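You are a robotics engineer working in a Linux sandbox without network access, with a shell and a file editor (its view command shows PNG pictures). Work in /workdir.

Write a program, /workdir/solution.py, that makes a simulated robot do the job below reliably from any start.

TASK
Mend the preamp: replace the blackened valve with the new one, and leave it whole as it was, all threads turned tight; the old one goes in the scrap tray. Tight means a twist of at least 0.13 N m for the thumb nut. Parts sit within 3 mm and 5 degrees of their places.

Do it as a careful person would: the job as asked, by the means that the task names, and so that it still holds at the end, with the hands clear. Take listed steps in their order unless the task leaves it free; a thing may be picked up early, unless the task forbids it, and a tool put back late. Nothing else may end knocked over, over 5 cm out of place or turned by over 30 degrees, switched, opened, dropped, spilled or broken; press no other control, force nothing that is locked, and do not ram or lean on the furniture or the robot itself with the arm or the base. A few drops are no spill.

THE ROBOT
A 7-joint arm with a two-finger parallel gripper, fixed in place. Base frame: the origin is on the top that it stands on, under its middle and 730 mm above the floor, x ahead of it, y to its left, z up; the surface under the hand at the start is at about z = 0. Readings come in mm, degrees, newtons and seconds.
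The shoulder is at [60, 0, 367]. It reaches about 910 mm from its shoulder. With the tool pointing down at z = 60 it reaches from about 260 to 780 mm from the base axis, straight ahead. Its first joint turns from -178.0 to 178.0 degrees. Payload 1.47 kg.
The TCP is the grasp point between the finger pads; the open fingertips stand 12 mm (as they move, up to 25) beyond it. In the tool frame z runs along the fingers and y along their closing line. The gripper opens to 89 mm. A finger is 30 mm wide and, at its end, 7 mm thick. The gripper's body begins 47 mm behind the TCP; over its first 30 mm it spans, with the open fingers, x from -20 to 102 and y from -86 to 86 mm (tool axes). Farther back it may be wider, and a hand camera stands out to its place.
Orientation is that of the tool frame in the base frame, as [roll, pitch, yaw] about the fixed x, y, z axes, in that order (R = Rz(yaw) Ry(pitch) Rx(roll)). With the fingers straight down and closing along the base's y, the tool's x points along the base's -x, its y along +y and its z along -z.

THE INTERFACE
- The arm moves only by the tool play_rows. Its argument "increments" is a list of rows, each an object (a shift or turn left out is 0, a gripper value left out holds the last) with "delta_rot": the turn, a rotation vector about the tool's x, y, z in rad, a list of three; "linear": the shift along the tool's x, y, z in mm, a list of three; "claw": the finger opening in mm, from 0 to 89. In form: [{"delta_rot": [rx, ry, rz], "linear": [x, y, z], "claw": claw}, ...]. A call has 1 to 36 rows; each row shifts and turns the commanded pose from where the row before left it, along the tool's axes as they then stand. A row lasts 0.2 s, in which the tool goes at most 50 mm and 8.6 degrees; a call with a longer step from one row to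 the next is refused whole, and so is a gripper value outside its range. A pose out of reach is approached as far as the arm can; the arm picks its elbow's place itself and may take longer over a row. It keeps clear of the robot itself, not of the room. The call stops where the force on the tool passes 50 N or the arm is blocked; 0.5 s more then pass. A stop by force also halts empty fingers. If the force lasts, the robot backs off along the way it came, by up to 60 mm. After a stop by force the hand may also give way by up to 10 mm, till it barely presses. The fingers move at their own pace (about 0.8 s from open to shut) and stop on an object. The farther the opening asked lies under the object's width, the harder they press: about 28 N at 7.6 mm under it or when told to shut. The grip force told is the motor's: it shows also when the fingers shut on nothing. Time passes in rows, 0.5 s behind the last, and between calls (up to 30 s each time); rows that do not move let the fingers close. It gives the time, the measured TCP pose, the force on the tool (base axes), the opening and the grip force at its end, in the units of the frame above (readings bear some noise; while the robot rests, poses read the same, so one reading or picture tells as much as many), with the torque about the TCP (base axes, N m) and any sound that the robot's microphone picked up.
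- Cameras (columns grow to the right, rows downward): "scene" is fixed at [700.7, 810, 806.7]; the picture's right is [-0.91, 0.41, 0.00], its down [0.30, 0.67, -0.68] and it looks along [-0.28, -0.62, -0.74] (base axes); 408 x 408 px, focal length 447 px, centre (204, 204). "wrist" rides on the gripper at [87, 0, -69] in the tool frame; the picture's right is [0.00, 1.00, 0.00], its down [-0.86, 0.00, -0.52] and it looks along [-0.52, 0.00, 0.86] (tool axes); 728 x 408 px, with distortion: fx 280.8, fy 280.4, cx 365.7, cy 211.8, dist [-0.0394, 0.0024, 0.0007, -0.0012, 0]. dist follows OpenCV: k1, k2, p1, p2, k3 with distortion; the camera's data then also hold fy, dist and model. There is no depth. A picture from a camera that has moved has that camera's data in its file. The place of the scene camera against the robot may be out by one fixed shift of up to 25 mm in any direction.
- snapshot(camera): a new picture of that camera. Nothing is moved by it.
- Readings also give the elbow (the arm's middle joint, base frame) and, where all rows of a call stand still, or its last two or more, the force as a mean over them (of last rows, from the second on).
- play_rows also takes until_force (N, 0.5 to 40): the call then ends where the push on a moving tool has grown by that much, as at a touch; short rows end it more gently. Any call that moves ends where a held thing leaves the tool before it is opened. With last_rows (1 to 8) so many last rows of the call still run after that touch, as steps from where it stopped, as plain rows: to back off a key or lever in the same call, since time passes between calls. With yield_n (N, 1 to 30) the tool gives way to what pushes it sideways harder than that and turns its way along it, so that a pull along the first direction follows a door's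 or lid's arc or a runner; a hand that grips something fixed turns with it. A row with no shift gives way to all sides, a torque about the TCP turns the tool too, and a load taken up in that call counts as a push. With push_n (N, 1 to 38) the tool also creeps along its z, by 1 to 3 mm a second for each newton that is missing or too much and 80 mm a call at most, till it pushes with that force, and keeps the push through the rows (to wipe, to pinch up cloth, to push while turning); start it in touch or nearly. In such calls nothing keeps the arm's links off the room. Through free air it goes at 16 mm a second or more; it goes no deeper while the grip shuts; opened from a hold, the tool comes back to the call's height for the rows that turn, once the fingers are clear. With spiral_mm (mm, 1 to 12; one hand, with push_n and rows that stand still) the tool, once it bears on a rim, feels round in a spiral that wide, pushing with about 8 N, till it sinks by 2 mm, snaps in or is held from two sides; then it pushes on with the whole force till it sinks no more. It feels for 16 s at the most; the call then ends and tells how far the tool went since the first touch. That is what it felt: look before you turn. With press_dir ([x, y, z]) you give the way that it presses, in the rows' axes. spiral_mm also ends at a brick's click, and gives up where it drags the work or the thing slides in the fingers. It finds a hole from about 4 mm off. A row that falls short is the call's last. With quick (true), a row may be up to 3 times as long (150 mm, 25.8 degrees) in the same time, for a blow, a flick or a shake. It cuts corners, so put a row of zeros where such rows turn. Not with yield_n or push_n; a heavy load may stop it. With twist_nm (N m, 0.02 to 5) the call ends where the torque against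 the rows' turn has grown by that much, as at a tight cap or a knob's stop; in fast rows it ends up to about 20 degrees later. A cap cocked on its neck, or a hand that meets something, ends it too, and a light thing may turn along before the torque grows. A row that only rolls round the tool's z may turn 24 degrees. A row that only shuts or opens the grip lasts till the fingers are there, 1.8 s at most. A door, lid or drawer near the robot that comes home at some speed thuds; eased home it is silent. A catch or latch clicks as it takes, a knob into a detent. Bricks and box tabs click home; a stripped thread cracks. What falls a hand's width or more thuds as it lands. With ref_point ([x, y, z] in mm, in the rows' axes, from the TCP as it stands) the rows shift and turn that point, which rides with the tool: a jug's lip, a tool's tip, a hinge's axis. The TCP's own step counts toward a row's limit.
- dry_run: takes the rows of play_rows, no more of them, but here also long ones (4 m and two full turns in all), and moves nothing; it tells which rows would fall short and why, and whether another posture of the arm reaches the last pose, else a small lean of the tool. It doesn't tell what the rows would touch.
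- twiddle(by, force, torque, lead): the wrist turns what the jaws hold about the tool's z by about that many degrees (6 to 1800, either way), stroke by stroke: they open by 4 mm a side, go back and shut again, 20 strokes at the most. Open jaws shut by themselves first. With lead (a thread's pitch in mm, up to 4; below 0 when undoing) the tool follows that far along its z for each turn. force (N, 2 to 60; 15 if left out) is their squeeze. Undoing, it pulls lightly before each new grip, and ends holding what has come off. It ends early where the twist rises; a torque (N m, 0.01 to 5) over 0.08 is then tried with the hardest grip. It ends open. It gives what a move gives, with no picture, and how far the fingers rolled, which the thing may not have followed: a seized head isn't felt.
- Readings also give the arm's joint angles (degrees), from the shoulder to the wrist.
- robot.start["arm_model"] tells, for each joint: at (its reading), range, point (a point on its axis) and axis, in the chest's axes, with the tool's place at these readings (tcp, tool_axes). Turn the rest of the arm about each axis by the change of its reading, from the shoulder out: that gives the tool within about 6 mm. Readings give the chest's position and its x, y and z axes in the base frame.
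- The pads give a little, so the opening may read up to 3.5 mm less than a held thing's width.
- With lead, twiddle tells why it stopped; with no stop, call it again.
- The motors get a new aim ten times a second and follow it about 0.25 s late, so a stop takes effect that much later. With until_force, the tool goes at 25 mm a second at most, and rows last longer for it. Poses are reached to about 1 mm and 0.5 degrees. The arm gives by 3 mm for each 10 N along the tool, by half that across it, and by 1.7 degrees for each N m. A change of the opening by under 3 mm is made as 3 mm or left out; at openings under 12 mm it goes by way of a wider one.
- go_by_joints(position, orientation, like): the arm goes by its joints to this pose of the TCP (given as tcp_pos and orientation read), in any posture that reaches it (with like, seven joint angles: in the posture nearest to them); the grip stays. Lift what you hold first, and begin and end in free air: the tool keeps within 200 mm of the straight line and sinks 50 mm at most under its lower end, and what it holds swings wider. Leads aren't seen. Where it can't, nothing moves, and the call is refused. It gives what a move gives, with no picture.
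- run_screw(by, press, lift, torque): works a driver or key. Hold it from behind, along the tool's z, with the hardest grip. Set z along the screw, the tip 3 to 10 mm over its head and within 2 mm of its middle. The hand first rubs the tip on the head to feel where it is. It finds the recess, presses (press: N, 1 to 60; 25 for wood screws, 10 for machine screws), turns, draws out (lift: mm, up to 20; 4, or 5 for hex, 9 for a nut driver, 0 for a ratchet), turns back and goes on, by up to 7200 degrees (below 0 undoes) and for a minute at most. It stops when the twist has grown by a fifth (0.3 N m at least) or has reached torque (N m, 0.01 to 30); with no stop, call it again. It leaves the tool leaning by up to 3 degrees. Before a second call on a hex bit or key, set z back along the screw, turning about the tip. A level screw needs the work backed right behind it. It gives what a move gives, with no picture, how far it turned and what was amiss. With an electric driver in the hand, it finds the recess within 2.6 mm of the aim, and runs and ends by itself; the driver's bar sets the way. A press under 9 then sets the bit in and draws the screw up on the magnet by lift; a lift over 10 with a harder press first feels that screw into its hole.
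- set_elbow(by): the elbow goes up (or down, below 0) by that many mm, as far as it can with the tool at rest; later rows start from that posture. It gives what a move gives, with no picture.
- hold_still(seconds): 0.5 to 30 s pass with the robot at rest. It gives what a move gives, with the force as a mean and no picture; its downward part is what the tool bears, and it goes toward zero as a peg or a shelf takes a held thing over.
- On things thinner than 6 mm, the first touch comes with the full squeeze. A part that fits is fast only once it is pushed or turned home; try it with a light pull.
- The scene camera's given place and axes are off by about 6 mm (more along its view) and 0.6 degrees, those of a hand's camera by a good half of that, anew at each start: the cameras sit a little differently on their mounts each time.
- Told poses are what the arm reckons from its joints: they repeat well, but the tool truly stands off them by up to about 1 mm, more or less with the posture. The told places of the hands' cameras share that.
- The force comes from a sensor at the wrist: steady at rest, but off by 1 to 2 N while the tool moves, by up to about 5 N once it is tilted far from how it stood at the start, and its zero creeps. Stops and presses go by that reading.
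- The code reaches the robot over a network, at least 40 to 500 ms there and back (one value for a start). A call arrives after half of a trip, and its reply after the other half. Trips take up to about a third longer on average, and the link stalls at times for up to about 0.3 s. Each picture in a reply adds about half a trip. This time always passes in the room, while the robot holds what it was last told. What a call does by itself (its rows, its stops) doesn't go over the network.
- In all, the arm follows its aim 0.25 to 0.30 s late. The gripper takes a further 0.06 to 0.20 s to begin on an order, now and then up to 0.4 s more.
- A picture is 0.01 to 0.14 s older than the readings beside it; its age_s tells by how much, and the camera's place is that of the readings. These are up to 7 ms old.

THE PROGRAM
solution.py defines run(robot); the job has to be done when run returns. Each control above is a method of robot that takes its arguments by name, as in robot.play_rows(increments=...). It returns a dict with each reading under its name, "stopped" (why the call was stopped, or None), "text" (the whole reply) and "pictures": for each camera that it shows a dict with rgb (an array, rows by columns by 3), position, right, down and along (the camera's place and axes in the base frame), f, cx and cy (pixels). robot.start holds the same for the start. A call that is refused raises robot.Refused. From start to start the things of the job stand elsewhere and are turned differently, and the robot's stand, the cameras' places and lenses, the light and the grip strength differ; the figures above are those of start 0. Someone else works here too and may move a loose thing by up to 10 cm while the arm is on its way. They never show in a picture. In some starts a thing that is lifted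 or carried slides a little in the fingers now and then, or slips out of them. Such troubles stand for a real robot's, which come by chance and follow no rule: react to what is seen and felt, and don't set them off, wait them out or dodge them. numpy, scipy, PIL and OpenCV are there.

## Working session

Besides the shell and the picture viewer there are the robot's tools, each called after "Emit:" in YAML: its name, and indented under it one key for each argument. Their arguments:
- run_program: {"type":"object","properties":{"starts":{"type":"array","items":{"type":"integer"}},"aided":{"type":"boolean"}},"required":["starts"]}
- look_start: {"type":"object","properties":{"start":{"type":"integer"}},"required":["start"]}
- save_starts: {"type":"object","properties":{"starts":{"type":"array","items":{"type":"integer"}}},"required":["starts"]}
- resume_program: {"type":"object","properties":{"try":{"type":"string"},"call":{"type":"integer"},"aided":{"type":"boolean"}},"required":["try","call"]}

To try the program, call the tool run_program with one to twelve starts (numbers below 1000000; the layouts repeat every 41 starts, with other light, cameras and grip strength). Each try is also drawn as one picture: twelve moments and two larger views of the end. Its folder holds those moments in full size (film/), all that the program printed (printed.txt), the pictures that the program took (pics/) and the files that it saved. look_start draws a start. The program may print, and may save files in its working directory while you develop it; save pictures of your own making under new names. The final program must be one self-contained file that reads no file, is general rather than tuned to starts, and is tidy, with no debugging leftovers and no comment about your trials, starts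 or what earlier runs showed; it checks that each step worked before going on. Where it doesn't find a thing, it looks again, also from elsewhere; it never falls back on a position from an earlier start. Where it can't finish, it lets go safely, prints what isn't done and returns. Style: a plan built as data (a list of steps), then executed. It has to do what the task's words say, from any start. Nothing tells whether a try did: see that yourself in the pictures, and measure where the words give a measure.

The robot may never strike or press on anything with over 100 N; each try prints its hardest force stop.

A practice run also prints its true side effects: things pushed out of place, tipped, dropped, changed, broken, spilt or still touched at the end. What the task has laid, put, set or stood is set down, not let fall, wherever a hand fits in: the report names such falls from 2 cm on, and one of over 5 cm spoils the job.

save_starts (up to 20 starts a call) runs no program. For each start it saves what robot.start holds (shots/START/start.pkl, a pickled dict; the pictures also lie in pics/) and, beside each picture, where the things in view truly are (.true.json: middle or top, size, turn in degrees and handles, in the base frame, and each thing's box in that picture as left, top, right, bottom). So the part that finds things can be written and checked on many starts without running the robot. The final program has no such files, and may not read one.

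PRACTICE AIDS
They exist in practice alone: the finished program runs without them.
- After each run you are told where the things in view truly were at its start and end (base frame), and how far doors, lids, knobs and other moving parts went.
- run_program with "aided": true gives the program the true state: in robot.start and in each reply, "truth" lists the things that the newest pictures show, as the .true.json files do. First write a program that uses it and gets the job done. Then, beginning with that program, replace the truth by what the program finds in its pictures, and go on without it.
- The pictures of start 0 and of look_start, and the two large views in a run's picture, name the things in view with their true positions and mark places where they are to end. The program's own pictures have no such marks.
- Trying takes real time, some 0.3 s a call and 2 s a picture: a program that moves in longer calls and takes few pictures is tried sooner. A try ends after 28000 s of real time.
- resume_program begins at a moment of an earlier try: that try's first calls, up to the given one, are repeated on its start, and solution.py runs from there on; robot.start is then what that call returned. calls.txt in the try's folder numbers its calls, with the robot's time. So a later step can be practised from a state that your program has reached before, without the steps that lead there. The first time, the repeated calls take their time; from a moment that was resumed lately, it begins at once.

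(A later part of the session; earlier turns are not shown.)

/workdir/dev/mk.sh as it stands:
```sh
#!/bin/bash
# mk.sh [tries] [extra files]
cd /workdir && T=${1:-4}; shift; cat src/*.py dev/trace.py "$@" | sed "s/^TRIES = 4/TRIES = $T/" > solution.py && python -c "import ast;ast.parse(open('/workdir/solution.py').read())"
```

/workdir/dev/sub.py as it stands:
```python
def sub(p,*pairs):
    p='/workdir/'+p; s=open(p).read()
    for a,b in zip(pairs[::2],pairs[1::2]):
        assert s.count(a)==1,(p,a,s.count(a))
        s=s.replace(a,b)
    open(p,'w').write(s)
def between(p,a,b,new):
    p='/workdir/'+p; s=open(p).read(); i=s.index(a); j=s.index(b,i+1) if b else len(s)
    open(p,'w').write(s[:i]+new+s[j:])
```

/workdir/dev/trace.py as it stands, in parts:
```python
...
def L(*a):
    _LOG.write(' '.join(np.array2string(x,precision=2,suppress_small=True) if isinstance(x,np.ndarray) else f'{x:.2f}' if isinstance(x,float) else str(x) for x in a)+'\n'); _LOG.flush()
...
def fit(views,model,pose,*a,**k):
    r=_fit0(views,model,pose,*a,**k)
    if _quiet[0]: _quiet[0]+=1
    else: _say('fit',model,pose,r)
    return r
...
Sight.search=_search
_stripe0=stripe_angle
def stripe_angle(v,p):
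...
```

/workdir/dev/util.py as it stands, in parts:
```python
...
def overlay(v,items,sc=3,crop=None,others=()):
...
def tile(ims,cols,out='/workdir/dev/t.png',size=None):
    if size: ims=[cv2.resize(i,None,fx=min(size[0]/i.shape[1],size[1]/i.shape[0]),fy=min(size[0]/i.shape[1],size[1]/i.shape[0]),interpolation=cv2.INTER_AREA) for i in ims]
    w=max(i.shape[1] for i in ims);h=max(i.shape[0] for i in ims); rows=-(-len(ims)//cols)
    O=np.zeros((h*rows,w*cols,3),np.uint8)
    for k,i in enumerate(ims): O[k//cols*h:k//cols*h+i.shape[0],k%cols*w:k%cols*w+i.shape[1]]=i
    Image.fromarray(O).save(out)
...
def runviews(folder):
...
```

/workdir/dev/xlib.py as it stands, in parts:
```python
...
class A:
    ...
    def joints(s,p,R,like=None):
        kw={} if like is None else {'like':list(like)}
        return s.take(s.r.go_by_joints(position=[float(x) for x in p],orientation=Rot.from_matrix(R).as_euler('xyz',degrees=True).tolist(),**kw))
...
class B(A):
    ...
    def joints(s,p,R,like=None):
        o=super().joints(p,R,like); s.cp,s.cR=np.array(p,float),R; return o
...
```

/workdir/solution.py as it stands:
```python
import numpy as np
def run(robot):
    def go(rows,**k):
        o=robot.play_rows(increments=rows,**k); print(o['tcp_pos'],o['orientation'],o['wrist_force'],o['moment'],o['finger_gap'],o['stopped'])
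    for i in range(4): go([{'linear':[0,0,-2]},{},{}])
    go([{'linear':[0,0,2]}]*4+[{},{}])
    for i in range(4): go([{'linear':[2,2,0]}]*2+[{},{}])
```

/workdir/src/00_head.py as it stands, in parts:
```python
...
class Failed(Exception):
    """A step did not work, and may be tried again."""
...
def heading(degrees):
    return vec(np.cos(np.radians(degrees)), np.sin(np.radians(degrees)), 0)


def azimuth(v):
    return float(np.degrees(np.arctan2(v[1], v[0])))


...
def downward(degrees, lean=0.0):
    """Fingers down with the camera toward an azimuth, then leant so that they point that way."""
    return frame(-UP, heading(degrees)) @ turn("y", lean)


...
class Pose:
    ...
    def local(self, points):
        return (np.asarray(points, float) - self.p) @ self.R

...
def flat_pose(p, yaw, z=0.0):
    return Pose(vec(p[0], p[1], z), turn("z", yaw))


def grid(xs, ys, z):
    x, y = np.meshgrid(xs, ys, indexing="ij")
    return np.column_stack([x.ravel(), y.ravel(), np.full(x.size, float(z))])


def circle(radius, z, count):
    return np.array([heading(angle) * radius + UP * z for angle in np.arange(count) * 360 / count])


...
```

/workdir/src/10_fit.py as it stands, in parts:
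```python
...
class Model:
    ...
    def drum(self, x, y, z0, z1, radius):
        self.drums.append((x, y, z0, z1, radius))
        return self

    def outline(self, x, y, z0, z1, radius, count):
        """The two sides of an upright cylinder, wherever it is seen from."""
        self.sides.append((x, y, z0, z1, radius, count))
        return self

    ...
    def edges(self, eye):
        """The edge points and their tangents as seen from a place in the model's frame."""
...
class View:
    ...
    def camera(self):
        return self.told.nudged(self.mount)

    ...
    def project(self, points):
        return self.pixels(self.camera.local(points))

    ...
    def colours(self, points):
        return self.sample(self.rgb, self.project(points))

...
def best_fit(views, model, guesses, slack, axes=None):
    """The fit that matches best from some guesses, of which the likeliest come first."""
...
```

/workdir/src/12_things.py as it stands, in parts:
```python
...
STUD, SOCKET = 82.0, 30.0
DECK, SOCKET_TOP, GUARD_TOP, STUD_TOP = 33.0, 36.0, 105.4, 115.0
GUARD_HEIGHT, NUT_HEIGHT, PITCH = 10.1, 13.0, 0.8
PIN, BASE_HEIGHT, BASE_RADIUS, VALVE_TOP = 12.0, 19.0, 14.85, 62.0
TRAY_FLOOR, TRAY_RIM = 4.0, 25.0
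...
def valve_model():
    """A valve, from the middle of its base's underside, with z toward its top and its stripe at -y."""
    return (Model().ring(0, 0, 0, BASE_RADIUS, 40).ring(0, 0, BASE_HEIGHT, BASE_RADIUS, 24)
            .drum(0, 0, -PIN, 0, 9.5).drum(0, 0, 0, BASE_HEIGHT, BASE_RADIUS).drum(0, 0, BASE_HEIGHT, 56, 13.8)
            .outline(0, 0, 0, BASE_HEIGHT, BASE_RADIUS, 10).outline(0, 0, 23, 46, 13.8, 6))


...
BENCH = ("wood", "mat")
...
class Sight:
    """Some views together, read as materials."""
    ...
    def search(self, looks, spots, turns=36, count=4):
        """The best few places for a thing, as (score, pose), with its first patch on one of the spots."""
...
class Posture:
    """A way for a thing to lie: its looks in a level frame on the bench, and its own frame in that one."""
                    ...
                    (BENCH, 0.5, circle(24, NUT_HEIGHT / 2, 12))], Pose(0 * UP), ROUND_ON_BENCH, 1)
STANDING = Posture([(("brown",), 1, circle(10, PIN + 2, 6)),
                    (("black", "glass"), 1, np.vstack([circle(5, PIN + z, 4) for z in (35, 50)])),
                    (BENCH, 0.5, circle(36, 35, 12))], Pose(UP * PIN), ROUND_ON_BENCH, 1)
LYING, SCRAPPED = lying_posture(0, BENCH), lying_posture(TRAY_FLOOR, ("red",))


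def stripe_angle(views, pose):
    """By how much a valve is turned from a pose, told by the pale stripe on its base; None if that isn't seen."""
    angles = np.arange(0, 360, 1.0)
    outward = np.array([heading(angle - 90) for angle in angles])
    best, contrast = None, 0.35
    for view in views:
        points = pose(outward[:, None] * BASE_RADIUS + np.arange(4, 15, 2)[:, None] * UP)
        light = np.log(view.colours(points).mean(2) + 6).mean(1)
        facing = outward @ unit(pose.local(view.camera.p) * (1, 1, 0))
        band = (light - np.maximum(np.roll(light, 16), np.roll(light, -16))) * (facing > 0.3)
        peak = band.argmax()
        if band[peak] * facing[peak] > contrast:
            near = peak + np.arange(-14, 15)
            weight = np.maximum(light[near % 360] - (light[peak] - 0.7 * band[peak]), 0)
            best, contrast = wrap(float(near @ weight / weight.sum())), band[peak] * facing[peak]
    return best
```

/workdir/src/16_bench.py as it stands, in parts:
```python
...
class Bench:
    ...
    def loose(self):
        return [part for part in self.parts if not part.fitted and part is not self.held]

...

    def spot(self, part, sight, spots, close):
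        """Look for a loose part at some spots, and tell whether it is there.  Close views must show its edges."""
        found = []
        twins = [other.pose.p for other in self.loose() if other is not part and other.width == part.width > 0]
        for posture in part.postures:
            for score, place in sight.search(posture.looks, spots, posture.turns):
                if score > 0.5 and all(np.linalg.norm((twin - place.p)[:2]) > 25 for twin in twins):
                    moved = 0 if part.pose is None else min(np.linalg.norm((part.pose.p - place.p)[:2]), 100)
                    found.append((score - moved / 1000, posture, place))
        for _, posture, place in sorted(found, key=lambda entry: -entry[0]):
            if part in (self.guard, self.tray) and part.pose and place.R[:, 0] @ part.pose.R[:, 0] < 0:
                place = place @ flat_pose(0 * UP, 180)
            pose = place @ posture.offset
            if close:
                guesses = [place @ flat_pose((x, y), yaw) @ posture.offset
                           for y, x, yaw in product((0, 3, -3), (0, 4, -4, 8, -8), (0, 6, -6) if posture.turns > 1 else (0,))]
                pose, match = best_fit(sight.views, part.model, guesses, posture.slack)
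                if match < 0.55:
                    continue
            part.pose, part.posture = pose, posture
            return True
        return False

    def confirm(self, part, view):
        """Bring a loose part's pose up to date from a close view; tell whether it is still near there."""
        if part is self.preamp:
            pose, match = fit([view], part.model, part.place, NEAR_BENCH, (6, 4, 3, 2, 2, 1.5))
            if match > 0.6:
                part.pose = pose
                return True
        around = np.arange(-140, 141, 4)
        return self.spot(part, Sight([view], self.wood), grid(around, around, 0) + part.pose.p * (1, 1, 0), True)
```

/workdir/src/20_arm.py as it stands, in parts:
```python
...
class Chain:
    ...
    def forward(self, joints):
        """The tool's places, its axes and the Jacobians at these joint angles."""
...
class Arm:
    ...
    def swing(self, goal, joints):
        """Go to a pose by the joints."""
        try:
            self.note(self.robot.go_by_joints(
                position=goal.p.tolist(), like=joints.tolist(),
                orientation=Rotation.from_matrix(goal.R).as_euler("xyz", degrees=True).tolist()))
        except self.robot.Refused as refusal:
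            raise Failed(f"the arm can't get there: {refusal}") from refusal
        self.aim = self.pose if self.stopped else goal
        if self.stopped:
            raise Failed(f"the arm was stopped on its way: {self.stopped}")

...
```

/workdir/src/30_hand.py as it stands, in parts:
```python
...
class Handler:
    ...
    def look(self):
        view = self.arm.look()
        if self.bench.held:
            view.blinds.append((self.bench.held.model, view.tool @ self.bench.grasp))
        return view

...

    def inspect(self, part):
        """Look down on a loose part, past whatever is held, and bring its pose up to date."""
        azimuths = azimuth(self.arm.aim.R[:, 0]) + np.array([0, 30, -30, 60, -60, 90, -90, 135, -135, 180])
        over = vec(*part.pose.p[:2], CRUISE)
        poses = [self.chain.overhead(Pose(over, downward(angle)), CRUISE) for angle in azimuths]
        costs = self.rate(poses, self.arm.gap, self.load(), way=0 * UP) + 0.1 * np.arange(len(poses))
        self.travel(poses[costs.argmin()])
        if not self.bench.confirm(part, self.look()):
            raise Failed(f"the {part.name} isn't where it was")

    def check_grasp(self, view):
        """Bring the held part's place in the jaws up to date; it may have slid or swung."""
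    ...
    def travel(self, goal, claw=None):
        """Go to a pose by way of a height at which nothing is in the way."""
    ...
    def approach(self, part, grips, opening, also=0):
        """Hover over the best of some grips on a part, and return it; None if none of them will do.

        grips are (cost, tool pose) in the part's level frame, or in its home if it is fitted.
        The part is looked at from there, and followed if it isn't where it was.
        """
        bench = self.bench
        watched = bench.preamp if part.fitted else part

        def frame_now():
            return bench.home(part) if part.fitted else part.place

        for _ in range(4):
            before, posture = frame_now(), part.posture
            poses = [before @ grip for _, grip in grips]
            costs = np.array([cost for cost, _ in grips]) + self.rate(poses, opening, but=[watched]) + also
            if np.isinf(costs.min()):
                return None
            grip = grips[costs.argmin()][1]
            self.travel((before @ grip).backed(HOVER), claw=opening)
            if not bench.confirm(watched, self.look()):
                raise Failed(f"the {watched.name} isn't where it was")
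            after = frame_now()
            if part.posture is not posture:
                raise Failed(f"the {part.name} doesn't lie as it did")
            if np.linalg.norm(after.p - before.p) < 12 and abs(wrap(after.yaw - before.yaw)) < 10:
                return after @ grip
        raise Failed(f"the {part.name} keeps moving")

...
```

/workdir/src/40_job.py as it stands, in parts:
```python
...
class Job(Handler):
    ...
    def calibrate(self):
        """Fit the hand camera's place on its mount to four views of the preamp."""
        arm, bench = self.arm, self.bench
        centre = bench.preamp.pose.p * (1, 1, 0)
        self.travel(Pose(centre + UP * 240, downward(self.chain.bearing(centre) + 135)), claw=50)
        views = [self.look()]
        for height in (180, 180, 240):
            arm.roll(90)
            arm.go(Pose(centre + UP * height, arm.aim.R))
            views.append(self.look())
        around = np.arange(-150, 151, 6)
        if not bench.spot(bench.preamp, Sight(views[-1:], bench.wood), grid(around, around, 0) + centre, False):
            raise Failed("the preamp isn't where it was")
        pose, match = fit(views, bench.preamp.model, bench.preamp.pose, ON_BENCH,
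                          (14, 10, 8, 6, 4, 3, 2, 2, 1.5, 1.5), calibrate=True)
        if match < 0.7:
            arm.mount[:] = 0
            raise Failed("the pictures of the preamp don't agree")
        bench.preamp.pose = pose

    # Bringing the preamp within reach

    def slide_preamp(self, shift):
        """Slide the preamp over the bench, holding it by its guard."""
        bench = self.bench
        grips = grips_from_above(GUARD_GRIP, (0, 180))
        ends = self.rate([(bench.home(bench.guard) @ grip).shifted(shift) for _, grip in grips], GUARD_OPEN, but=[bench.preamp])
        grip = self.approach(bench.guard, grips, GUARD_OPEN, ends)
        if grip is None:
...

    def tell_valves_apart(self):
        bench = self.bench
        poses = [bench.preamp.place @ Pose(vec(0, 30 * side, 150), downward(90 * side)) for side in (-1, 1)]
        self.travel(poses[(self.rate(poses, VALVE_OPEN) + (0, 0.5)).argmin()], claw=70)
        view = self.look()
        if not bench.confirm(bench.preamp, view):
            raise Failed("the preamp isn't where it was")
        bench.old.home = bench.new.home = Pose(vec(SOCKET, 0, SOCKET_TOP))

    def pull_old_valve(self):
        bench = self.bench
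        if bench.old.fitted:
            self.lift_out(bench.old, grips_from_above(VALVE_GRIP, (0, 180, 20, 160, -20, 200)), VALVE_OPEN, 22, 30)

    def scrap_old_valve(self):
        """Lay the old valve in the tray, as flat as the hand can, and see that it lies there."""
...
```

View /workdir/dev/t.png

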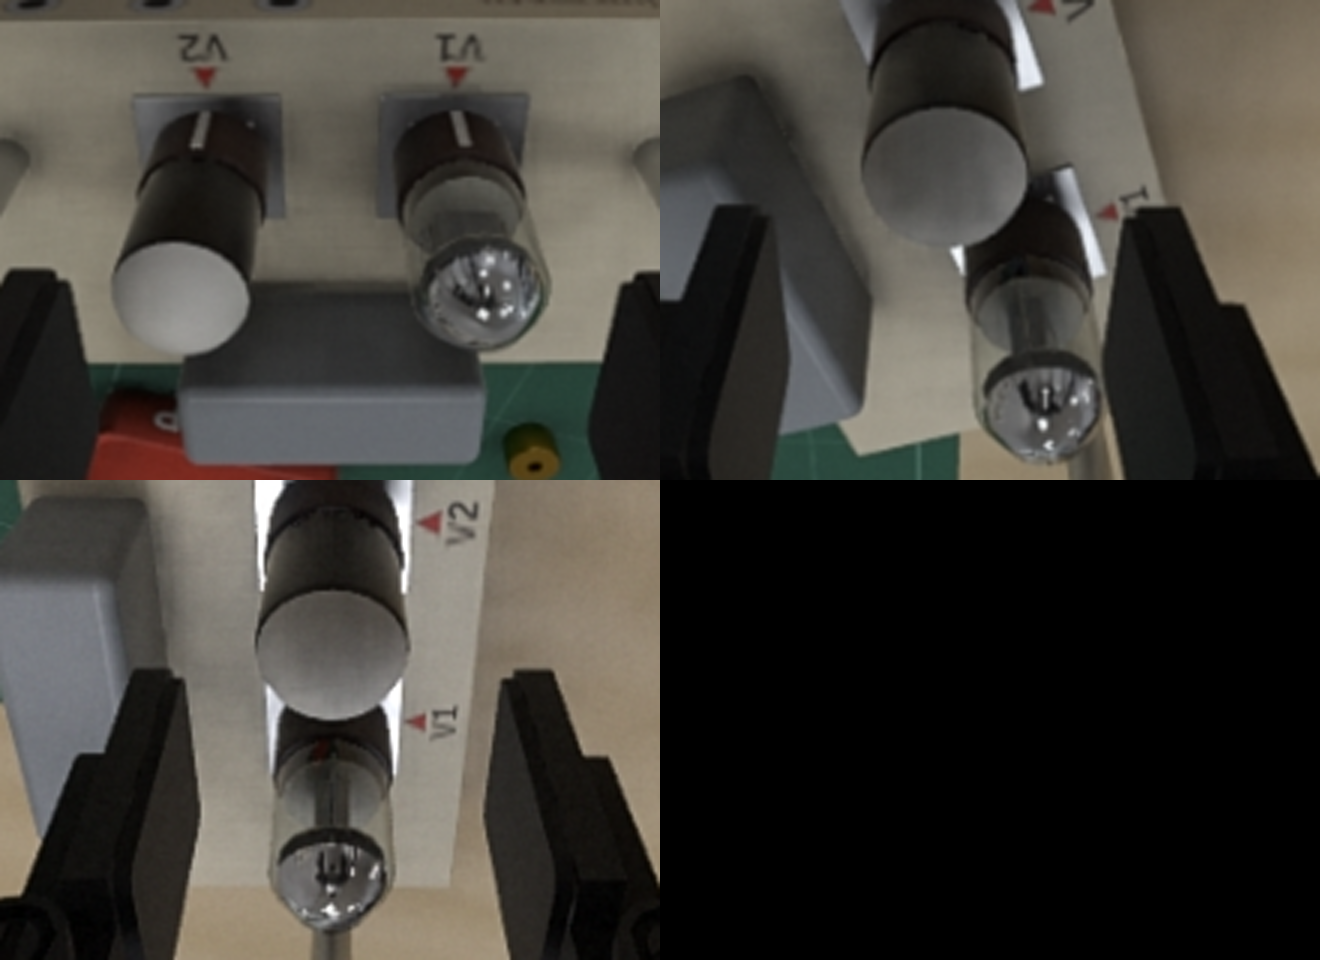

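```bash
cd /workdir && cat > /tmp/e.py <<'EOF'
import sys; sys.path.insert(0,'/workdir/dev')
from sub import *
sub('src/12_things.py','''def stripe_angle(views, pose):''','''def soundness(view, pose):
    """Two signs of a sound valve: the light that comes through its glass, and the glitter of its mirrored top."""
    facing = azimuth(pose.local(view.camera.p))
    wall = [heading(facing + angle) * GLASS_RADIUS + UP * z for angle in range(-60, 61, 15) for z in range(24, 42, 3)]
    top = np.vstack([circle(radius, VALVE_TOP - radius ** 2 / 25, 16) for radius in (2, 4, 6, 8)])
    wall, top = (np.log(view.colours(pose(points)).mean(1) + 6) for points in (wall, top))
    return vec(np.median(wall), top.std())


def stripe_angle(views, pose):''',
"PIN, BASE_HEIGHT, BASE_RADIUS, VALVE_TOP = 12.0, 19.0, 14.85, 62.0","PIN, BASE_HEIGHT, BASE_RADIUS, GLASS_RADIUS, VALVE_TOP = 12.0, 19.0, 14.85, 13.8, 62.0",
'''            .drum(0, 0, -PIN, 0, 9.5).drum(0, 0, 0, BASE_HEIGHT, BASE_RADIUS).drum(0, 0, BASE_HEIGHT, 56, 13.8)
            .outline(0, 0, 0, BASE_HEIGHT, BASE_RADIUS, 10).outline(0, 0, 23, 46, 13.8, 6))''',
'''            .drum(0, 0, -PIN, 0, 9.5).drum(0, 0, 0, BASE_HEIGHT, BASE_RADIUS).drum(0, 0, BASE_HEIGHT, 56, GLASS_RADIUS)
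            .outline(0, 0, 0, BASE_HEIGHT, BASE_RADIUS, 10).outline(0, 0, 23, 46, GLASS_RADIUS, 6))''')
between('src/40_job.py','    def tell_valves_apart','    def pull_old_valve','''    def tell_valves_apart(self):
        """See which of the two fitted valves is the blackened one, from as many sides as that takes."""
        bench = self.bench
        sockets = [Pose(vec(SOCKET * side, 0, SOCKET_TOP)) for side in (-1, 1)]
        for angle in (-90, 90, -45, 135):
            self.travel(bench.preamp.place @ Pose(UP * 160 - 30 * heading(angle), downward(angle)), claw=80)
            view = self.look()
            self.confirm(bench.preamp, view)
            signs = np.subtract(*(soundness(view, bench.preamp.pose @ socket) for socket in sockets))
            if abs(np.sign(signs).sum()) == 2 and np.abs(signs).min() > 0.08:
                bench.old.home = bench.new.home = sockets[int(signs[0] > 0)]
                return
        raise Failed("the two valves look alike")

''')
between('src/40_job.py','        pose, match = fit(views, bench.preamp.model, bench.preamp.pose, ON_BENCH,','    # Bringing','''        tried = []
        for x, y, yaw in sorted(product((0, 5, -5), (0, 5, -5), (0, 4, -4)), key=np.linalg.norm):
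            arm.mount[:] = 0
            pose, match = fit(views, bench.preamp.model, bench.preamp.pose @ flat_pose((x, y), yaw), ON_BENCH,
                              (14, 10, 8, 6, 4, 3, 2, 2, 1.5, 1.5), calibrate=True)
            tried.append((match, pose, arm.mount.copy()))
            if match > 0.85:
                break
        match, bench.preamp.pose, mount = max(tried, key=lambda entry: entry[0])
        arm.mount[:] = mount * (match > 0.7)
        if match <= 0.7:
            raise Failed("the pictures of the preamp don't agree")

''')
sub('src/30_hand.py','''        if not self.bench.confirm(part, self.look()):
            raise Failed(f"the {part.name} isn't where it was")

    def check_grasp''','''        self.confirm(part, self.look())

    def check_grasp''','''    def inspect(self, part):''','''    def confirm(self, part, view):
        if not self.bench.confirm(part, view):
            raise Failed(f"the {part.name} isn't where it was")

    def inspect(self, part):''','''            if not bench.confirm(watched, self.look()):
                raise Failed(f"the {watched.name} isn't where it was")
''','''            self.confirm(watched, self.look())
''')
sub('dev/trace.py',"_stripe0=stripe_angle","""_sound0=soundness
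def soundness(v,p):
    r=_sound0(v,p); L('   sound',r); return r
_stripe0=stripe_angle""")
EOF
python /tmp/e.py; dev/mk.sh 2; grep -h "fit 4\|fit [0-9]* match" runs/022_start*/trace.txt | head -20
```

```text
   fit 514 match 0.53 moved [ 3.63  1.64 -0.  ] [ 0.   -0.   -2.24]
   fit 514 match 0.50 moved [ 3.58  1.7  -0.  ] [ 0.   -0.   -2.18]
   fit 514 match 0.49 moved [ 3.66  1.34 -0.  ] [ 0.   -0.   -1.47]
   fit 514 match 0.94 moved [ 0.6  -3.14 -0.  ] [ 0.   -0.    0.19]
   fit 514 match 0.98 moved [ 0.2   0.01 -0.06] [ 0.2   0.01 -0.04]
   fit 514 match 1.00 moved [ 0.12  0.3  -0.13] [ 0.18 -0.01  0.5 ]
   fit 514 match 0.97 moved [ 1.76  2.31 -0.49] [ 0.19 -0.01 -0.88]
   fit 514 match 0.98 moved [0.67 0.18 0.05] [ 0.18 -0.01 -0.16]
   fit 514 match 0.97 moved [ 1.26  2.27 -0.09] [ 0.09 -0.03 -1.53]
   fit 514 match 0.98 moved [0.67 0.38 0.1 ] [ 0.19  0.04 -0.03]
   fit 514 match 0.94 moved [ 3.43 -1.63  0.  ] [-0.   -0.   -0.01]
   fit 514 match 0.88 moved [-0.22 -0.08  0.28] [-0.06 -0.12 -0.  ]
   fit 456 match 0.91 moved [ 0.29  0.38 -0.3 ] [0.16 0.02 0.17]
   fit 398 match 0.82 moved [ 0.25  0.16 -0.32] [ 0.17  0.02 -0.29]
   fit 184 match 0.91 moved [-0.68 -0.32  0.52] [0.02 0.02 0.27]
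   fit 184 match 0.97 moved [0.14 0.38 0.36] [-0.05  0.06 -0.12]
```

Emit:
run_program:
  starts: [0,5,7]
  aided: true

```text
start 0: the program ran to its end; ended at 425 s after 225 calls; force stops 0; side effects: none; picture: runs/024_start0/film.png
truly, at the start (base frame, mm): valve preamp middle [554.0, 371.0, 58.0], turned -114.0 degrees; valve guard middle [538.0, 379.0, 100.0], turned -114.0 degrees; valve middle [550.0, 406.0, 61.0], turned -114.0 degrees; valve middle [405.0, 238.0, 15.0], turned 122.0 degrees; thumb nut middle [570.0, 454.0, 112.0], turned -114.0 degrees; thumb nut middle [505.0, 304.0, 112.0], turned -114.0 degrees; blackened valve middle [526.0, 351.0, 61.0], turned -114.0 degrees; scrap tray top [498.0, 67.0, 4.0], turned 67.0 degrees
truly, at the end (base frame, mm): valve preamp middle [553.0, 372.0, 58.0], turned -114.0 degrees; valve guard middle [540.0, 180.0, 5.0], turned 150.0 degrees; valve middle [549.0, 406.0, 61.0], turned -114.0 degrees; valve middle [389.0, 211.0, 37.0], turned -24.0 degrees; thumb nut middle [599.0, 211.0, 7.0], turned -117.0 degrees; thumb nut middle [644.0, 287.0, 7.0], turned -106.0 degrees; blackened valve middle [501.0, 66.0, 19.0], turned 76.0 degrees; scrap tray top [498.0, 67.0, 4.0], turned 67.0 degrees; scrap tray middle [498.0, 67.0, 13.0], turned 67.0 degrees; noise module middle [424.0, -109.0, 26.0], turned -138.0 degrees; valve block middle [716.0, 225.0, 10.0], turned -135.0 degrees; preamp leaflet middle [726.0, -43.0, 133.0], turned -129.0 degrees; modular synth case middle [245.0, -175.0, 22.0], turned -135.0 degrees
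Trying to fit the new valve: the arm can't get there: it found no way there; nothing moved.
Trying to fit the new valve: the new valve doesn't stand where it was put.
Not done: fit the new valve; put the guard back; screw on the left thumb nut; screw on the right thumb nut; slide the preamp back.

start 5: the program ran to its end; ended at 359 s after 203 calls; force stops 0; side effects: none; picture: runs/024_start5/film.png
truly, at the start (base frame, mm): valve preamp middle [612.0, 388.0, 58.0], turned -111.0 degrees; valve guard middle [595.0, 395.0, 100.0], turned -111.0 degrees; valve middle [605.0, 423.0, 61.0], turned -111.0 degrees; valve middle [750.0, 200.0, 15.0], turned -69.0 degrees; thumb nut middle [623.0, 471.0, 112.0], turned -111.0 degrees; thumb nut middle [566.0, 318.0, 112.0], turned -111.0 degrees; blackened valve middle [584.0, 367.0, 61.0], turned -111.0 degrees; scrap tray top [632.0, 142.0, 4.0], turned 33.0 degrees; scrap tray middle [632.0, 142.0, 13.0], turned 33.0 degrees; noise module middle [530.0, -3.0, 26.0], turned -138.0 degrees
truly, at the end (base frame, mm): valve preamp middle [587.0, 374.0, 58.0], turned -110.0 degrees; valve guard middle [435.0, 210.0, 5.0], turned 135.0 degrees; valve middle [580.0, 408.0, 61.0], turned -110.0 degrees; valve middle [478.0, 362.0, 37.0], turned 125.0 degrees; thumb nut middle [449.0, 285.0, 7.0], turned 120.0 degrees; thumb nut middle [510.0, 226.0, 7.0], turned -151.0 degrees; blackened valve middle [617.0, 151.0, 19.0], turned -158.0 degrees; scrap tray top [632.0, 142.0, 4.0], turned 33.0 degrees
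Trying to fit the new valve: the new valve doesn't stand where it was put.
Trying to fit the new valve: the new valve doesn't stand where it was put.
Not done: fit the new valve; put the guard back; screw on the left thumb nut; screw on the right thumb nut; slide the preamp back.

start 7: the program ran to its end; ended at 353 s after 207 calls; force stops 0; side effects: none; picture: runs/024_start7/film.png
truly, at the start (base frame, mm): valve preamp middle [364.0, 92.0, 58.0], turned -115.0 degrees; valve guard middle [348.0, 99.0, 100.0], turned -115.0 degrees; valve middle [361.0, 127.0, 61.0], turned -115.0 degrees; valve middle [508.0, 270.0, 15.0], turned 103.0 degrees; thumb nut middle [383.0, 174.0, 112.0], turned -115.0 degrees; thumb nut middle [314.0, 25.0, 112.0], turned -115.0 degrees; blackened valve middle [335.0, 72.0, 61.0], turned -115.0 degrees; scrap tray top [495.0, -35.0, 4.0], turned -135.0 degrees; noise module middle [424.0, -109.0, 26.0], turned -138.0 degrees; scrap tray middle [495.0, -35.0, 13.0], turned -135.0 degrees; preamp leaflet middle [720.0, -82.0, 133.0], turned -135.0 degrees; modular synth case middle [245.0, -175.0, 22.0], turned -135.0 degrees; modular synth leaflet middle [406.0, -420.0, 133.0], turned -135.0 degrees
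truly, at the end (base frame, mm): valve preamp middle [364.0, 92.0, 58.0], turned -115.0 degrees; valve guard middle [631.0, 122.0, 5.0], turned 90.0 degrees; valve middle [360.0, 127.0, 61.0], turned -115.0 degrees; valve middle [511.0, 181.0, 37.0], turned 38.0 degrees; thumb nut middle [512.0, 105.0, 7.0], turned -73.0 degrees; thumb nut middle [555.0, 61.0, 7.0], turned 89.0 degrees; blackened valve middle [478.0, -56.0, 19.0], turned -134.0 degrees; scrap tray top [495.0, -35.0, 4.0], turned -135.0 degrees; scrap tray middle [495.0, -35.0, 13.0], turned -135.0 degrees; noise module middle [424.0, -109.0, 26.0], turned -138.0 degrees; preamp leaflet middle [720.0, -82.0, 133.0], turned -135.0 degrees
Trying to fit the new valve: the new valve doesn't stand where it was put.
Trying to fit the new valve: the new valve lies out of reach.
Not done: fit the new valve; put the guard back; screw on the left thumb nut; screw on the right thumb nut; slide the preamp back.
```

```bash
cd /workdir && grep -h "sound" runs/024*/trace.txt; dev/tr 024 7 '== fit the new' 50 190; cat > /tmp/v.py <<'EOF'
exec(open('/workdir/dev/util.py').read())
ims=[]
for run in ('024_start0','024_start5','024_start7'):
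    V=runviews('/workdir/runs/'+run); c=0
    for n,v in V.items():
        P=v.parts['new valve']
        if P and P.tilt<10 and v.r['held'] is None and np.linalg.norm(v.tool.p-P.p)<130 and c<2:
            c+=1
            uv=v.project(P((0,0,30))[None])[0]; print(run,n,uv, P.local(v.camera.p))
            x,y=int(uv[0]),int(uv[1]); ims.append(overlay(v,[(valve_model(),P)],3,(max(x-75,0),max(y-90,0),x+75,y+90)))
tile(ims,3)
EOF
python /tmp/v.py
```

```text
   sound [4.62 0.33]
   sound [4.29 0.11]
   sound [4.23 0.31]
   sound [3.81 0.14]
   sound [4.44 0.28]
   sound [3.98 0.13]
== fit the new valve 6
#161 look
 search [(0.9,[476,258]),(0.52,[489,274]),(0.51,[494,248])]
 search [(0.33,[480,256])]
 best(10) 64 match 0.96 moved [10.21 0.77 -0.55] [ 3.62 -0.54 -0. ]
 seen new valve True [486.06 258.27 14.45] 26.04 err [-0.1 0.4] true z 15.0 yaw 103.0 tilt 92
#162 285.30 come_down<close_on<pick_up [522.7,278.7,60.5] az 29.10 q7 4 F [-0.4,0.6,-0.1] Mz 0.00 gap 50.50 
#163 287.70 touch<touch<come_down uf6 [522.9,278.6,26.8] az 29.00 q7 4 F [0.0,0.8,0.3] Mz 0.00 gap 50.50 
#164 288.80 grip<shut_on<close_on [522.7,278.6,26.8] az 29.00 q7 4 F [0.0,0.8,0.6] Mz 0.00 gap 27.30 
 hold [-41.88 0. 12.43] [ 3.09 87.84 3.09]
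#165 290.00 pick_up<fetch_valve<stand_new_valve [522.8,278.5,36.9] az 29.00 q7 4 F [-0.3,0.5,-0.5] Mz -0.01 gap 27.30 
#166 291.00 pick_up<fetch_valve<stand_new_valve [522.6,278.4,71.3] az 29.00 q7 4 F [-0.1,0.7,-1.0] Mz -0.01 gap 27.30 
#170 look
#171 299.40 touch<touch<set_down uf5 [532.8,195.5,37.9] az 119.80 q7 -100 F [-0.2,0.5,-0.2] Mz 0.00 gap 27.30 
#172 301.60 touch<touch<set_down uf3.0 [533.0,195.3,27.6] az 119.80 q7 -100 F [-0.2,0.8,0.5] Mz 0.00 gap 27.30 STOP touch@8
#173 302.40 set_down<park<stand_new_valve [532.9,195.1,28.1] az 119.80 q7 -100 F [-0.5,0.3,-0.4] Mz -0.01 gap 27.30 
#174 303.60 grip<set_down<park [533.0,195.2,28.1] az 119.80 q7 -100 F [-0.4,0.4,0.0] Mz -0.01 gap 45.90 
#175 304.90 set_down<park<stand_new_valve [532.7,193.6,72.4] az 119.80 q7 -100 F [0.0,0.6,-0.4] Mz 0.00 gap 45.90 
#179 look
 search [(0.94,[561,156]),(0.57,[543,169]),(0.45,[468,35]),(0.4,[437,22])]
 search [(0.45,[441,16]),(0.43,[552,167]),(0.3,[472,46])]
 best(4) 64 match 0.99 moved [-7.08 4.15 -0.12] [-6.29 -0.19 0. ]
 seen new valve True [554.12 160.59 14.88] 125.61 err [0.7 1.3] true z 15.0 yaw -165.0 tilt 92
#180 314.20 come_down<close_on<pick_up [516.1,228.4,47.8] az -60.10 q7 150 F [0.1,1.0,0.0] Mz -0.05 gap 50.00 
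#181 316.60 touch<touch<come_down uf6 [529.7,204.0,28.4] az -60.10 q7 151 F [0.2,0.9,0.3] Mz -0.07 gap 50.00 
#182 317.80 grip<shut_on<close_on [529.8,204.1,28.5] az -60.10 q7 151 F [0.3,1.0,0.6] Mz -0.05 gap 27.30 
 hold [17.52 0. 48.61] [-179.86 37. 0.24]
#183 319.00 pick_up<stand_new_valve<fit_new_valve [529.2,203.8,38.9] az -60.10 q7 150 F [0.0,1.0,-0.5] Mz -0.04 gap 27.30 
#184 320.00 pick_up<stand_new_valve<fit_new_valve [510.7,236.5,54.6] az -60.10 q7 149 F [-0.4,0.7,-0.5] Mz 0.02 gap 27.30 
#185 look
 best(1) 64 match 0.98 moved [-1.33 -0.09 -0.73] [-0.02 -0.58 -0.01]
 grasp [16.58 1.21 48.54] [-179.87 37.57 0.25]
#189 look
#190 329.90 touch<touch<set_down uf5 [520.7,192.2,69.4] az 45.00 q7 -13 F [-0.3,0.7,-0.6] Mz 0.08 gap 27.30 
#191 331.80 touch<touch<set_down uf3.0 [520.9,192.4,62.2] az 45.00 q7 -13 F [0.3,1.1,0.7] Mz 0.07 gap 27.30 STOP touch@6
#192 332.60 set_down<park<stand_new_valve [520.9,192.4,62.2] az 45.00 q7 -13 F [0.1,1.1,0.6] Mz 0.08 gap 27.30 
#193 333.90 grip<set_down<park [520.9,192.3,62.1] az 45.00 q7 -13 F [0.1,1.0,0.2] Mz 0.07 gap 50.00 
#194 335.10 set_down<park<stand_new_valve [539.4,211.5,98.0] az 45.10 q7 -13 F [0.1,0.8,-0.3] Mz 0.06 gap 50.00 
#198 look
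 search [(0.54,[519,189]),(0.45,[485,140]),(0.26,[453,38])]
 search [(0.45,[517,182]),(0.32,[468,153])]
 best(45) 64 match 0.59 moved [-4.92 -6.7 -0. ] [-7.51 0.03 0.18]
 seen new valve True [514.11 182.44 15. ] -165.97 err [-21.3 -4. ] true z 37.0 yaw 38.0 tilt 0
 FAILED the new valve doesn't stand where it was put
#199 341.90 grip<recover [510.3,180.5,111.6] az 21.80 q7 0 F [-0.3,0.7,0.0] Mz -0.01 gap 59.90 
#200 345.20 touch<touch<recover uf15 [510.1,179.8,155.6] az 21.80 q7 0 F [0.2,0.9,-0.4] Mz 0.00 gap 59.90 
#203 look
#205 look
#207 look
 search [(0.92,[350,101]),(0.69,[453,62]),(0.65,[360,126]),(0.56,[541,-590])]
024_start0 225 [369.6  208.55] [ 57.36  64.34 174.44]
024_start5 191 [360.1  221.64] [ -9.5  -91.15 170.65]
024_start7 198 [370.89 216.78] [ 77.62 -30.55 164.08]
```

View /workdir/dev/t.png

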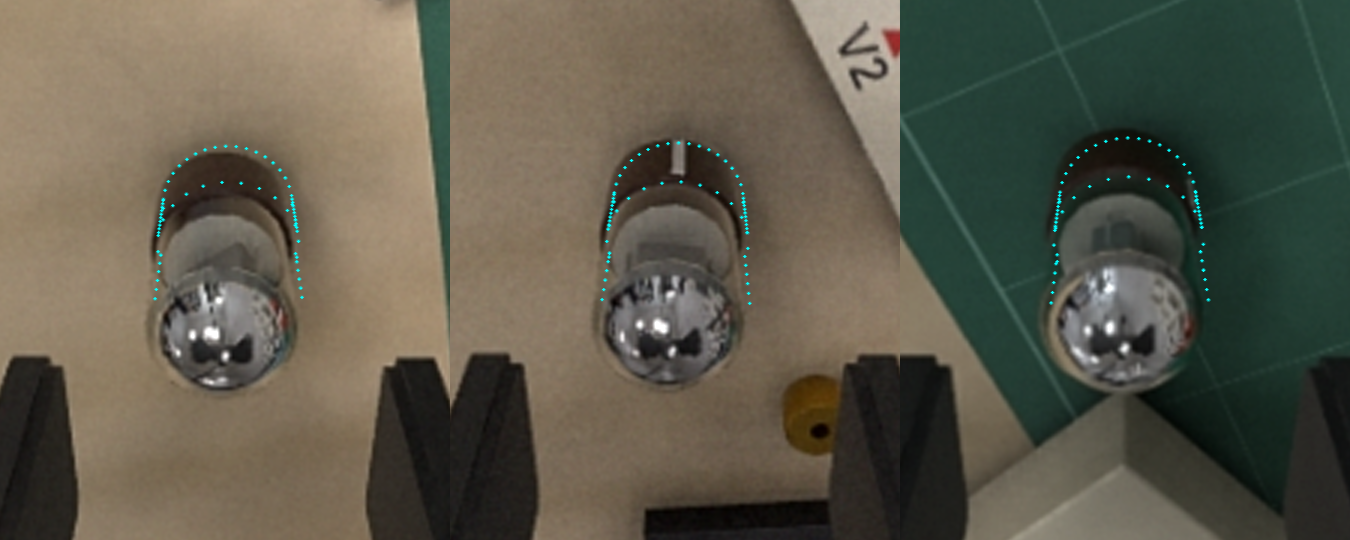

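```bash
cd /workdir && sed -n '/== fit the new/,$p' runs/024_start0/trace.txt | cut -c1-200 | head -42; grep -n "refus" -i runs/024_start0/calls.txt | head
```

```text
== fit the new valve 6
#159 318.00 swing<travel<approach  [419.6, 249.5, 180.2] az 51.40 q7 -16 F [0.1, -0.5, -0.1] Mz 0.00 gap 40.30  
#160 319.30 travel<approach<pick_up  [420.3, 249.0, 72.3] az 51.40 q7 -15 F [0.1, -0.4, 0.5] Mz 0.01 gap 50.50  
#161 look
   search [(0.78, [385, 217]), (0.54, [444, 226]), (0.51, [470, 254]), (0.36, [388, 248])]
   search [(0.46, [473, 242]), (0.32, [396, 232]), (0.22, [378, 205])]
   best(1) 64 match 0.93 moved [ 2.32  2.49 -0.48] [-0.74 -0.39  0.  ]
   seen new valve True [387.61 219.43  14.52] 49.43 err [-0.9  0.2] true z 15.0 yaw 122.0 tilt 92
   seen new valve True [387.61 219.43  14.52] 49.43 err [-0.9  0.2] true z 15.0 yaw 122.0 tilt 92
#162 320.70 come_down<close_on<pick_up  [415.4, 250.9, 60.4] az 48.80 q7 -12 F [-0.1, -0.2, 0.0] Mz 0.00 gap 50.50  
#163 323.20 touch<touch<come_down {'until_force': 6} [415.2, 250.6, 26.7] az 48.80 q7 -12 F [-0.1, -0.4, -0.1] Mz 0.01 gap 50.50  
#164 324.60 grip<shut_on<close_on  [415.1, 250.6, 26.8] az 48.80 q7 -12 F [-0.4, -0.3, 0.1] Mz 0.00 gap 27.30  
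   hold [-41.6    0.    12.14] [-0.57 87.69 -0.57]
#165 325.90 pick_up<fetch_valve<stand_new_valve  [415.3, 250.6, 37.4] az 48.80 q7 -12 F [-0.4, -0.6, -0.4] Mz 0.00 gap 27.30  
#166 327.10 pick_up<fetch_valve<stand_new_valve  [414.9, 250.8, 71.9] az 48.80 q7 -14 F [0.3, -0.4, -0.5] Mz 0.01 gap 27.30  
#167 329.40 travel<park<stand_new_valve  [414.5, 250.6, 179.4] az 48.80 q7 -14 F [0.0, -0.7, -0.7] Mz 0.01 gap 27.30  
#168 332.00 swing<travel<park  [392.8, 311.7, 180.1] az 135.00 q7 -95 F [-0.1, -0.4, -0.7] Mz 0.00 gap 27.30  
#169 333.40 travel<park<stand_new_valve  [393.2, 312.6, 74.2] az 134.90 q7 -95 F [0.0, -0.4, -0.2] Mz 0.00 gap 27.30  
#170 look
#171 336.10 touch<touch<set_down {'until_force': 5} [393.0, 312.0, 37.8] az 134.90 q7 -95 F [0.1, -0.1, -0.4] Mz 0.00 gap 27.30  
#172 338.40 touch<touch<set_down {'until_force': 3.0} [393.0, 311.4, 27.6] az 134.90 q7 -95 F [0.0, -0.2, 0.3] Mz 0.02 gap 27.30 STOP stopped in row 8: the force on the tool changed by as much as was 
#173 339.30 set_down<park<stand_new_valve  [393.0, 311.4, 27.6] az 134.90 q7 -95 F [0.0, -0.2, 0.0] Mz 0.02 gap 27.30  
#174 340.70 grip<set_down<park  [392.9, 311.4, 27.5] az 134.90 q7 -95 F [-0.1, -0.4, 0.0] Mz 0.01 gap 45.90  
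#175 342.20 set_down<park<stand_new_valve  [394.3, 309.9, 73.3] az 134.90 q7 -95 F [0.0, -0.3, -0.1] Mz 0.00 gap 45.90  
#176 343.80 travel<approach<pick_up  [394.1, 310.1, 180.5] az 134.90 q7 -94 F [-0.1, -0.2, 0.0] Mz 0.01 gap 45.90  
#177 349.40 swing<travel<approach  [360.0, 344.2, 180.6] az -45.20 q7 146 F [0.1, -0.3, 0.2] Mz 0.02 gap 45.90  
#178 351.00 travel<approach<pick_up  [360.6, 344.7, 55.4] az -45.30 q7 155 F [0.3, 0.0, 0.5] Mz 0.00 gap 49.90  
#179 look
   search [(0.86, [425, 285]), (0.55, [444, 235]), (0.54, [407, 274]), (0.52, [463, 256])]
   search [(0.46, [463, 240]), (0.45, [413, 288]), (0.26, [478, 320])]
   best(1) 64 match 0.90 moved [-5.14 -1.72 -0.16] [-7.93 -0.04  0.  ]
   seen new valve True [420.15 283.46  14.84] 142.89 err [-0.5  0.1] true z 15.0 yaw -150.0 tilt 92
   seen new valve True [420.15 283.46  14.84] 142.89 err [-0.5  0.1] true z 15.0 yaw -150.0 tilt 92
#180 352.40 come_down<close_on<pick_up  [365.1, 338.5, 47.8] az -45.10 q7 155 F [-0.1, -0.5, 0.1] Mz 0.06 gap 49.90  
#181 355.10 touch<touch<come_down {'until_force': 6} [384.9, 319.1, 29.2] az -45.10 q7 156 F [0.2, -0.4, 0.3] Mz 0.02 gap 49.90  
#182 356.70 grip<shut_on<close_on  [384.7, 319.1, 29.3] az -45.10 q7 156 F [0.1, -0.5, 0.8] Mz -0.01 gap 27.30  
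   hold [16.99  0.   49.47] [-179.82   36.74    0.3 ]
#183 358.00 pick_up<stand_new_valve<fit_new_valve  [384.2, 319.2, 39.2] az -45.10 q7 156 F [0.3, -0.5, -0.7] Mz 0.01 gap 27.30  
#184 359.20 pick_up<stand_new_valve<fit_new_valve  [358.4, 344.7, 55.4] az -45.10 q7 155 F [0.1, -0.5, -0.6] Mz 0.03 gap 27.30  
#185 look
   best(1) 64 match 1.00 moved [ 1.08 -1.26  1.95] [0.09 0.27 0.03]
   grasp [19.54  0.13 49.71] [-179.75   36.47    0.27]
```

```bash
cd /workdir && sed -n '/== fit the new/,$p' runs/024_start0/trace.txt | cut -c1-170 | sed -n 43,60p; sed -n 186,192p runs/024_start0/calls.txt
```

```text
#186 361.80 travel<park<stand_new_valve  [358.3, 345.4, 180.4] az -45.10 q7 146 F [0.2, -0.4, -0.6] Mz 0.01 gap 27.30  
   FAILED the arm can't get there: it found no way there; nothing moved
#188 364.60 touch<touch<recover {'until_force': 15} [332.0, 371.0, 206.0] az -45.10 q7 144 F [0.2, -0.4, -0.7] Mz 0.00 gap 27.30  
#189 366.10 swing<travel<park  [385.6, 320.0, 180.3] az -45.10 q7 145 F [0.4, -0.7, -0.1] Mz 0.02 gap 27.30  
#190 367.50 travel<park<put_aside  [386.3, 320.1, 73.4] az -45.20 q7 154 F [-0.2, -0.6, 0.1] Mz 0.07 gap 27.30  
#191 look
#192 370.20 touch<touch<set_down {'until_force': 5} [386.1, 320.0, 36.5] az -45.10 q7 156 F [0.2, -0.4, 0.0] Mz 0.01 gap 27.30  
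#193 372.30 touch<touch<set_down {'until_force': 3.0} [386.0, 320.0, 29.4] az -45.10 q7 157 F [0.0, -0.3, 0.5] Mz 0.03 gap 27.30 STOP stopped in row 7: the force on the t
#194 373.40 set_down<park<put_aside  [385.2, 320.3, 29.9] az -45.10 q7 157 F [0.2, -0.6, -0.2] Mz 0.03 gap 27.30  
#195 374.80 grip<set_down<park  [385.3, 320.2, 29.8] az -45.10 q7 157 F [0.2, -0.6, 0.2] Mz 0.03 gap 45.90  
#196 376.10 set_down<park<put_aside  [358.6, 345.7, 55.5] az -45.10 q7 155 F [0.1, -0.6, 0.4] Mz 0.03 gap 45.90  
#197 378.30 survey<recover  [358.7, 345.3, 330.1] az -45.30 q7 133 F [0.3, -0.5, -0.2] Mz 0.01 gap 0.00  
#198 381.90 swing<view_from_above<survey  [377.5, 275.1, 390.0] az 41.00 q7 0 F [0.3, -0.5, -0.1] Mz 0.04 gap 0.00  
#199 look
#200 384.70 swing<view_from_above<survey  [591.6, 204.2, 390.0] az 21.00 q7 0 F [0.1, -0.3, 0.1] Mz 0.01 gap 0.00  
#201 look
#202 387.60 swing<view_from_above<survey  [480.4, 7.2, 390.7] az 1.20 q7 0 F [0.3, -0.4, 0.1] Mz 0.02 gap 0.00  
#203 look
186 361.8 s play_rows
187 364.6 s play_rows
188 366.1 s go_by_joints
189 367.5 s play_rows
190 367.7 s snapshot
191 370.2 s play_rows
192 372.3 s play_rows
```

```bash
cd /workdir && cat > /tmp/e.py <<'EOF'
import sys; sys.path.insert(0,'/workdir/dev')
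from sub import *
between('src/12_things.py','STANDING = Posture','LYING, SCRAPPED','''STANDING = Posture([(("brown",), 1.3, np.array([heading(angle) * BASE_RADIUS + UP * (PIN + z)
                                                for angle in (-40, -20, 0, 20, 40) for z in (4, 9, 14)])),
                    (("black", "glass", "steel"), 1, np.vstack([circle(5, PIN + z, 4) for z in (40, 55)])),
                    (BENCH, 1, circle(36, 35, 12))], Pose(UP * PIN), ROUND_ON_BENCH, 12)
''')
between('src/16_bench.py','    def spot(self',None,'''    def spot(self, part, sight, spots, close):
        """Look for a loose part at some spots, and tell whether it is there.  Close views must show its edges."""
        found = []
        twins = [other.pose.p for other in self.loose() if other is not part and other.width == part.width > 0]
        for posture in part.postures:
            for score, place in sight.search(posture.looks, spots, posture.turns):
                if score > 0.5 and all(np.linalg.norm((twin - place.p)[:2]) > 25 for twin in twins):
                    moved = 0 if part.pose is None else min(np.linalg.norm((part.pose.p - place.p)[:2]), 100)
                    found.append((score - moved / 1000, posture, place))
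        best = 0.55
        for _, posture, place in sorted(found, key=lambda entry: -entry[0]):
            if part in (self.guard, self.tray) and part.pose and place.R[:, 0] @ part.pose.R[:, 0] < 0:
                place = place @ flat_pose(0 * UP, 180)
            pose, match = place @ posture.offset, 1.0
            if close:
                yaws = (0,) if posture.slack is ROUND_ON_BENCH else (0, 6, -6)
                guesses = [place @ flat_pose((x, y), yaw) @ posture.offset
                           for y, x, yaw in product((0, 3, -3), (0, 4, -4, 8, -8), yaws)]
                pose, match = best_fit(sight.views, part.model, guesses, posture.slack)
            if match > best:
                part.pose, part.posture, best = pose, posture, match
            if best > 0.7:
                break
        return best > 0.55

    def confirm(self, part, view):
        """Bring a loose part's pose up to date from a close view; tell whether it is still near there."""
        pose, match = fit([view], part.model, part.place @ part.posture.offset, part.posture.slack, (6, 4, 3, 2, 2, 1.5))
        if match > (0.7 if part is self.preamp else 0.9):
            part.pose = pose
            return True
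        around = np.arange(-140, 141, 4)
        return self.spot(part, Sight([view], self.wood), grid(around, around, 0) + part.pose.p * (1, 1, 0), True)
''')
sub('src/20_arm.py','''        """Go to a pose by the joints."""
''','''        """Go to a pose by the joints, in stages if the way bends much."""
        places, axes, _ = self.chain.forward(np.linspace(self.joints, joints, 3))
        if np.linalg.norm(places[1] - places[::2].mean(0)) > 140 or places[1, 2] < places[::2, 2].min() - 25:
            self.swing(Pose(places[1], axes[1]), (self.joints + joints) / 2)
            return self.swing(goal, joints)
''')
EOF
python /tmp/e.py; dev/mk.sh 2
```

```text
(no output)
```

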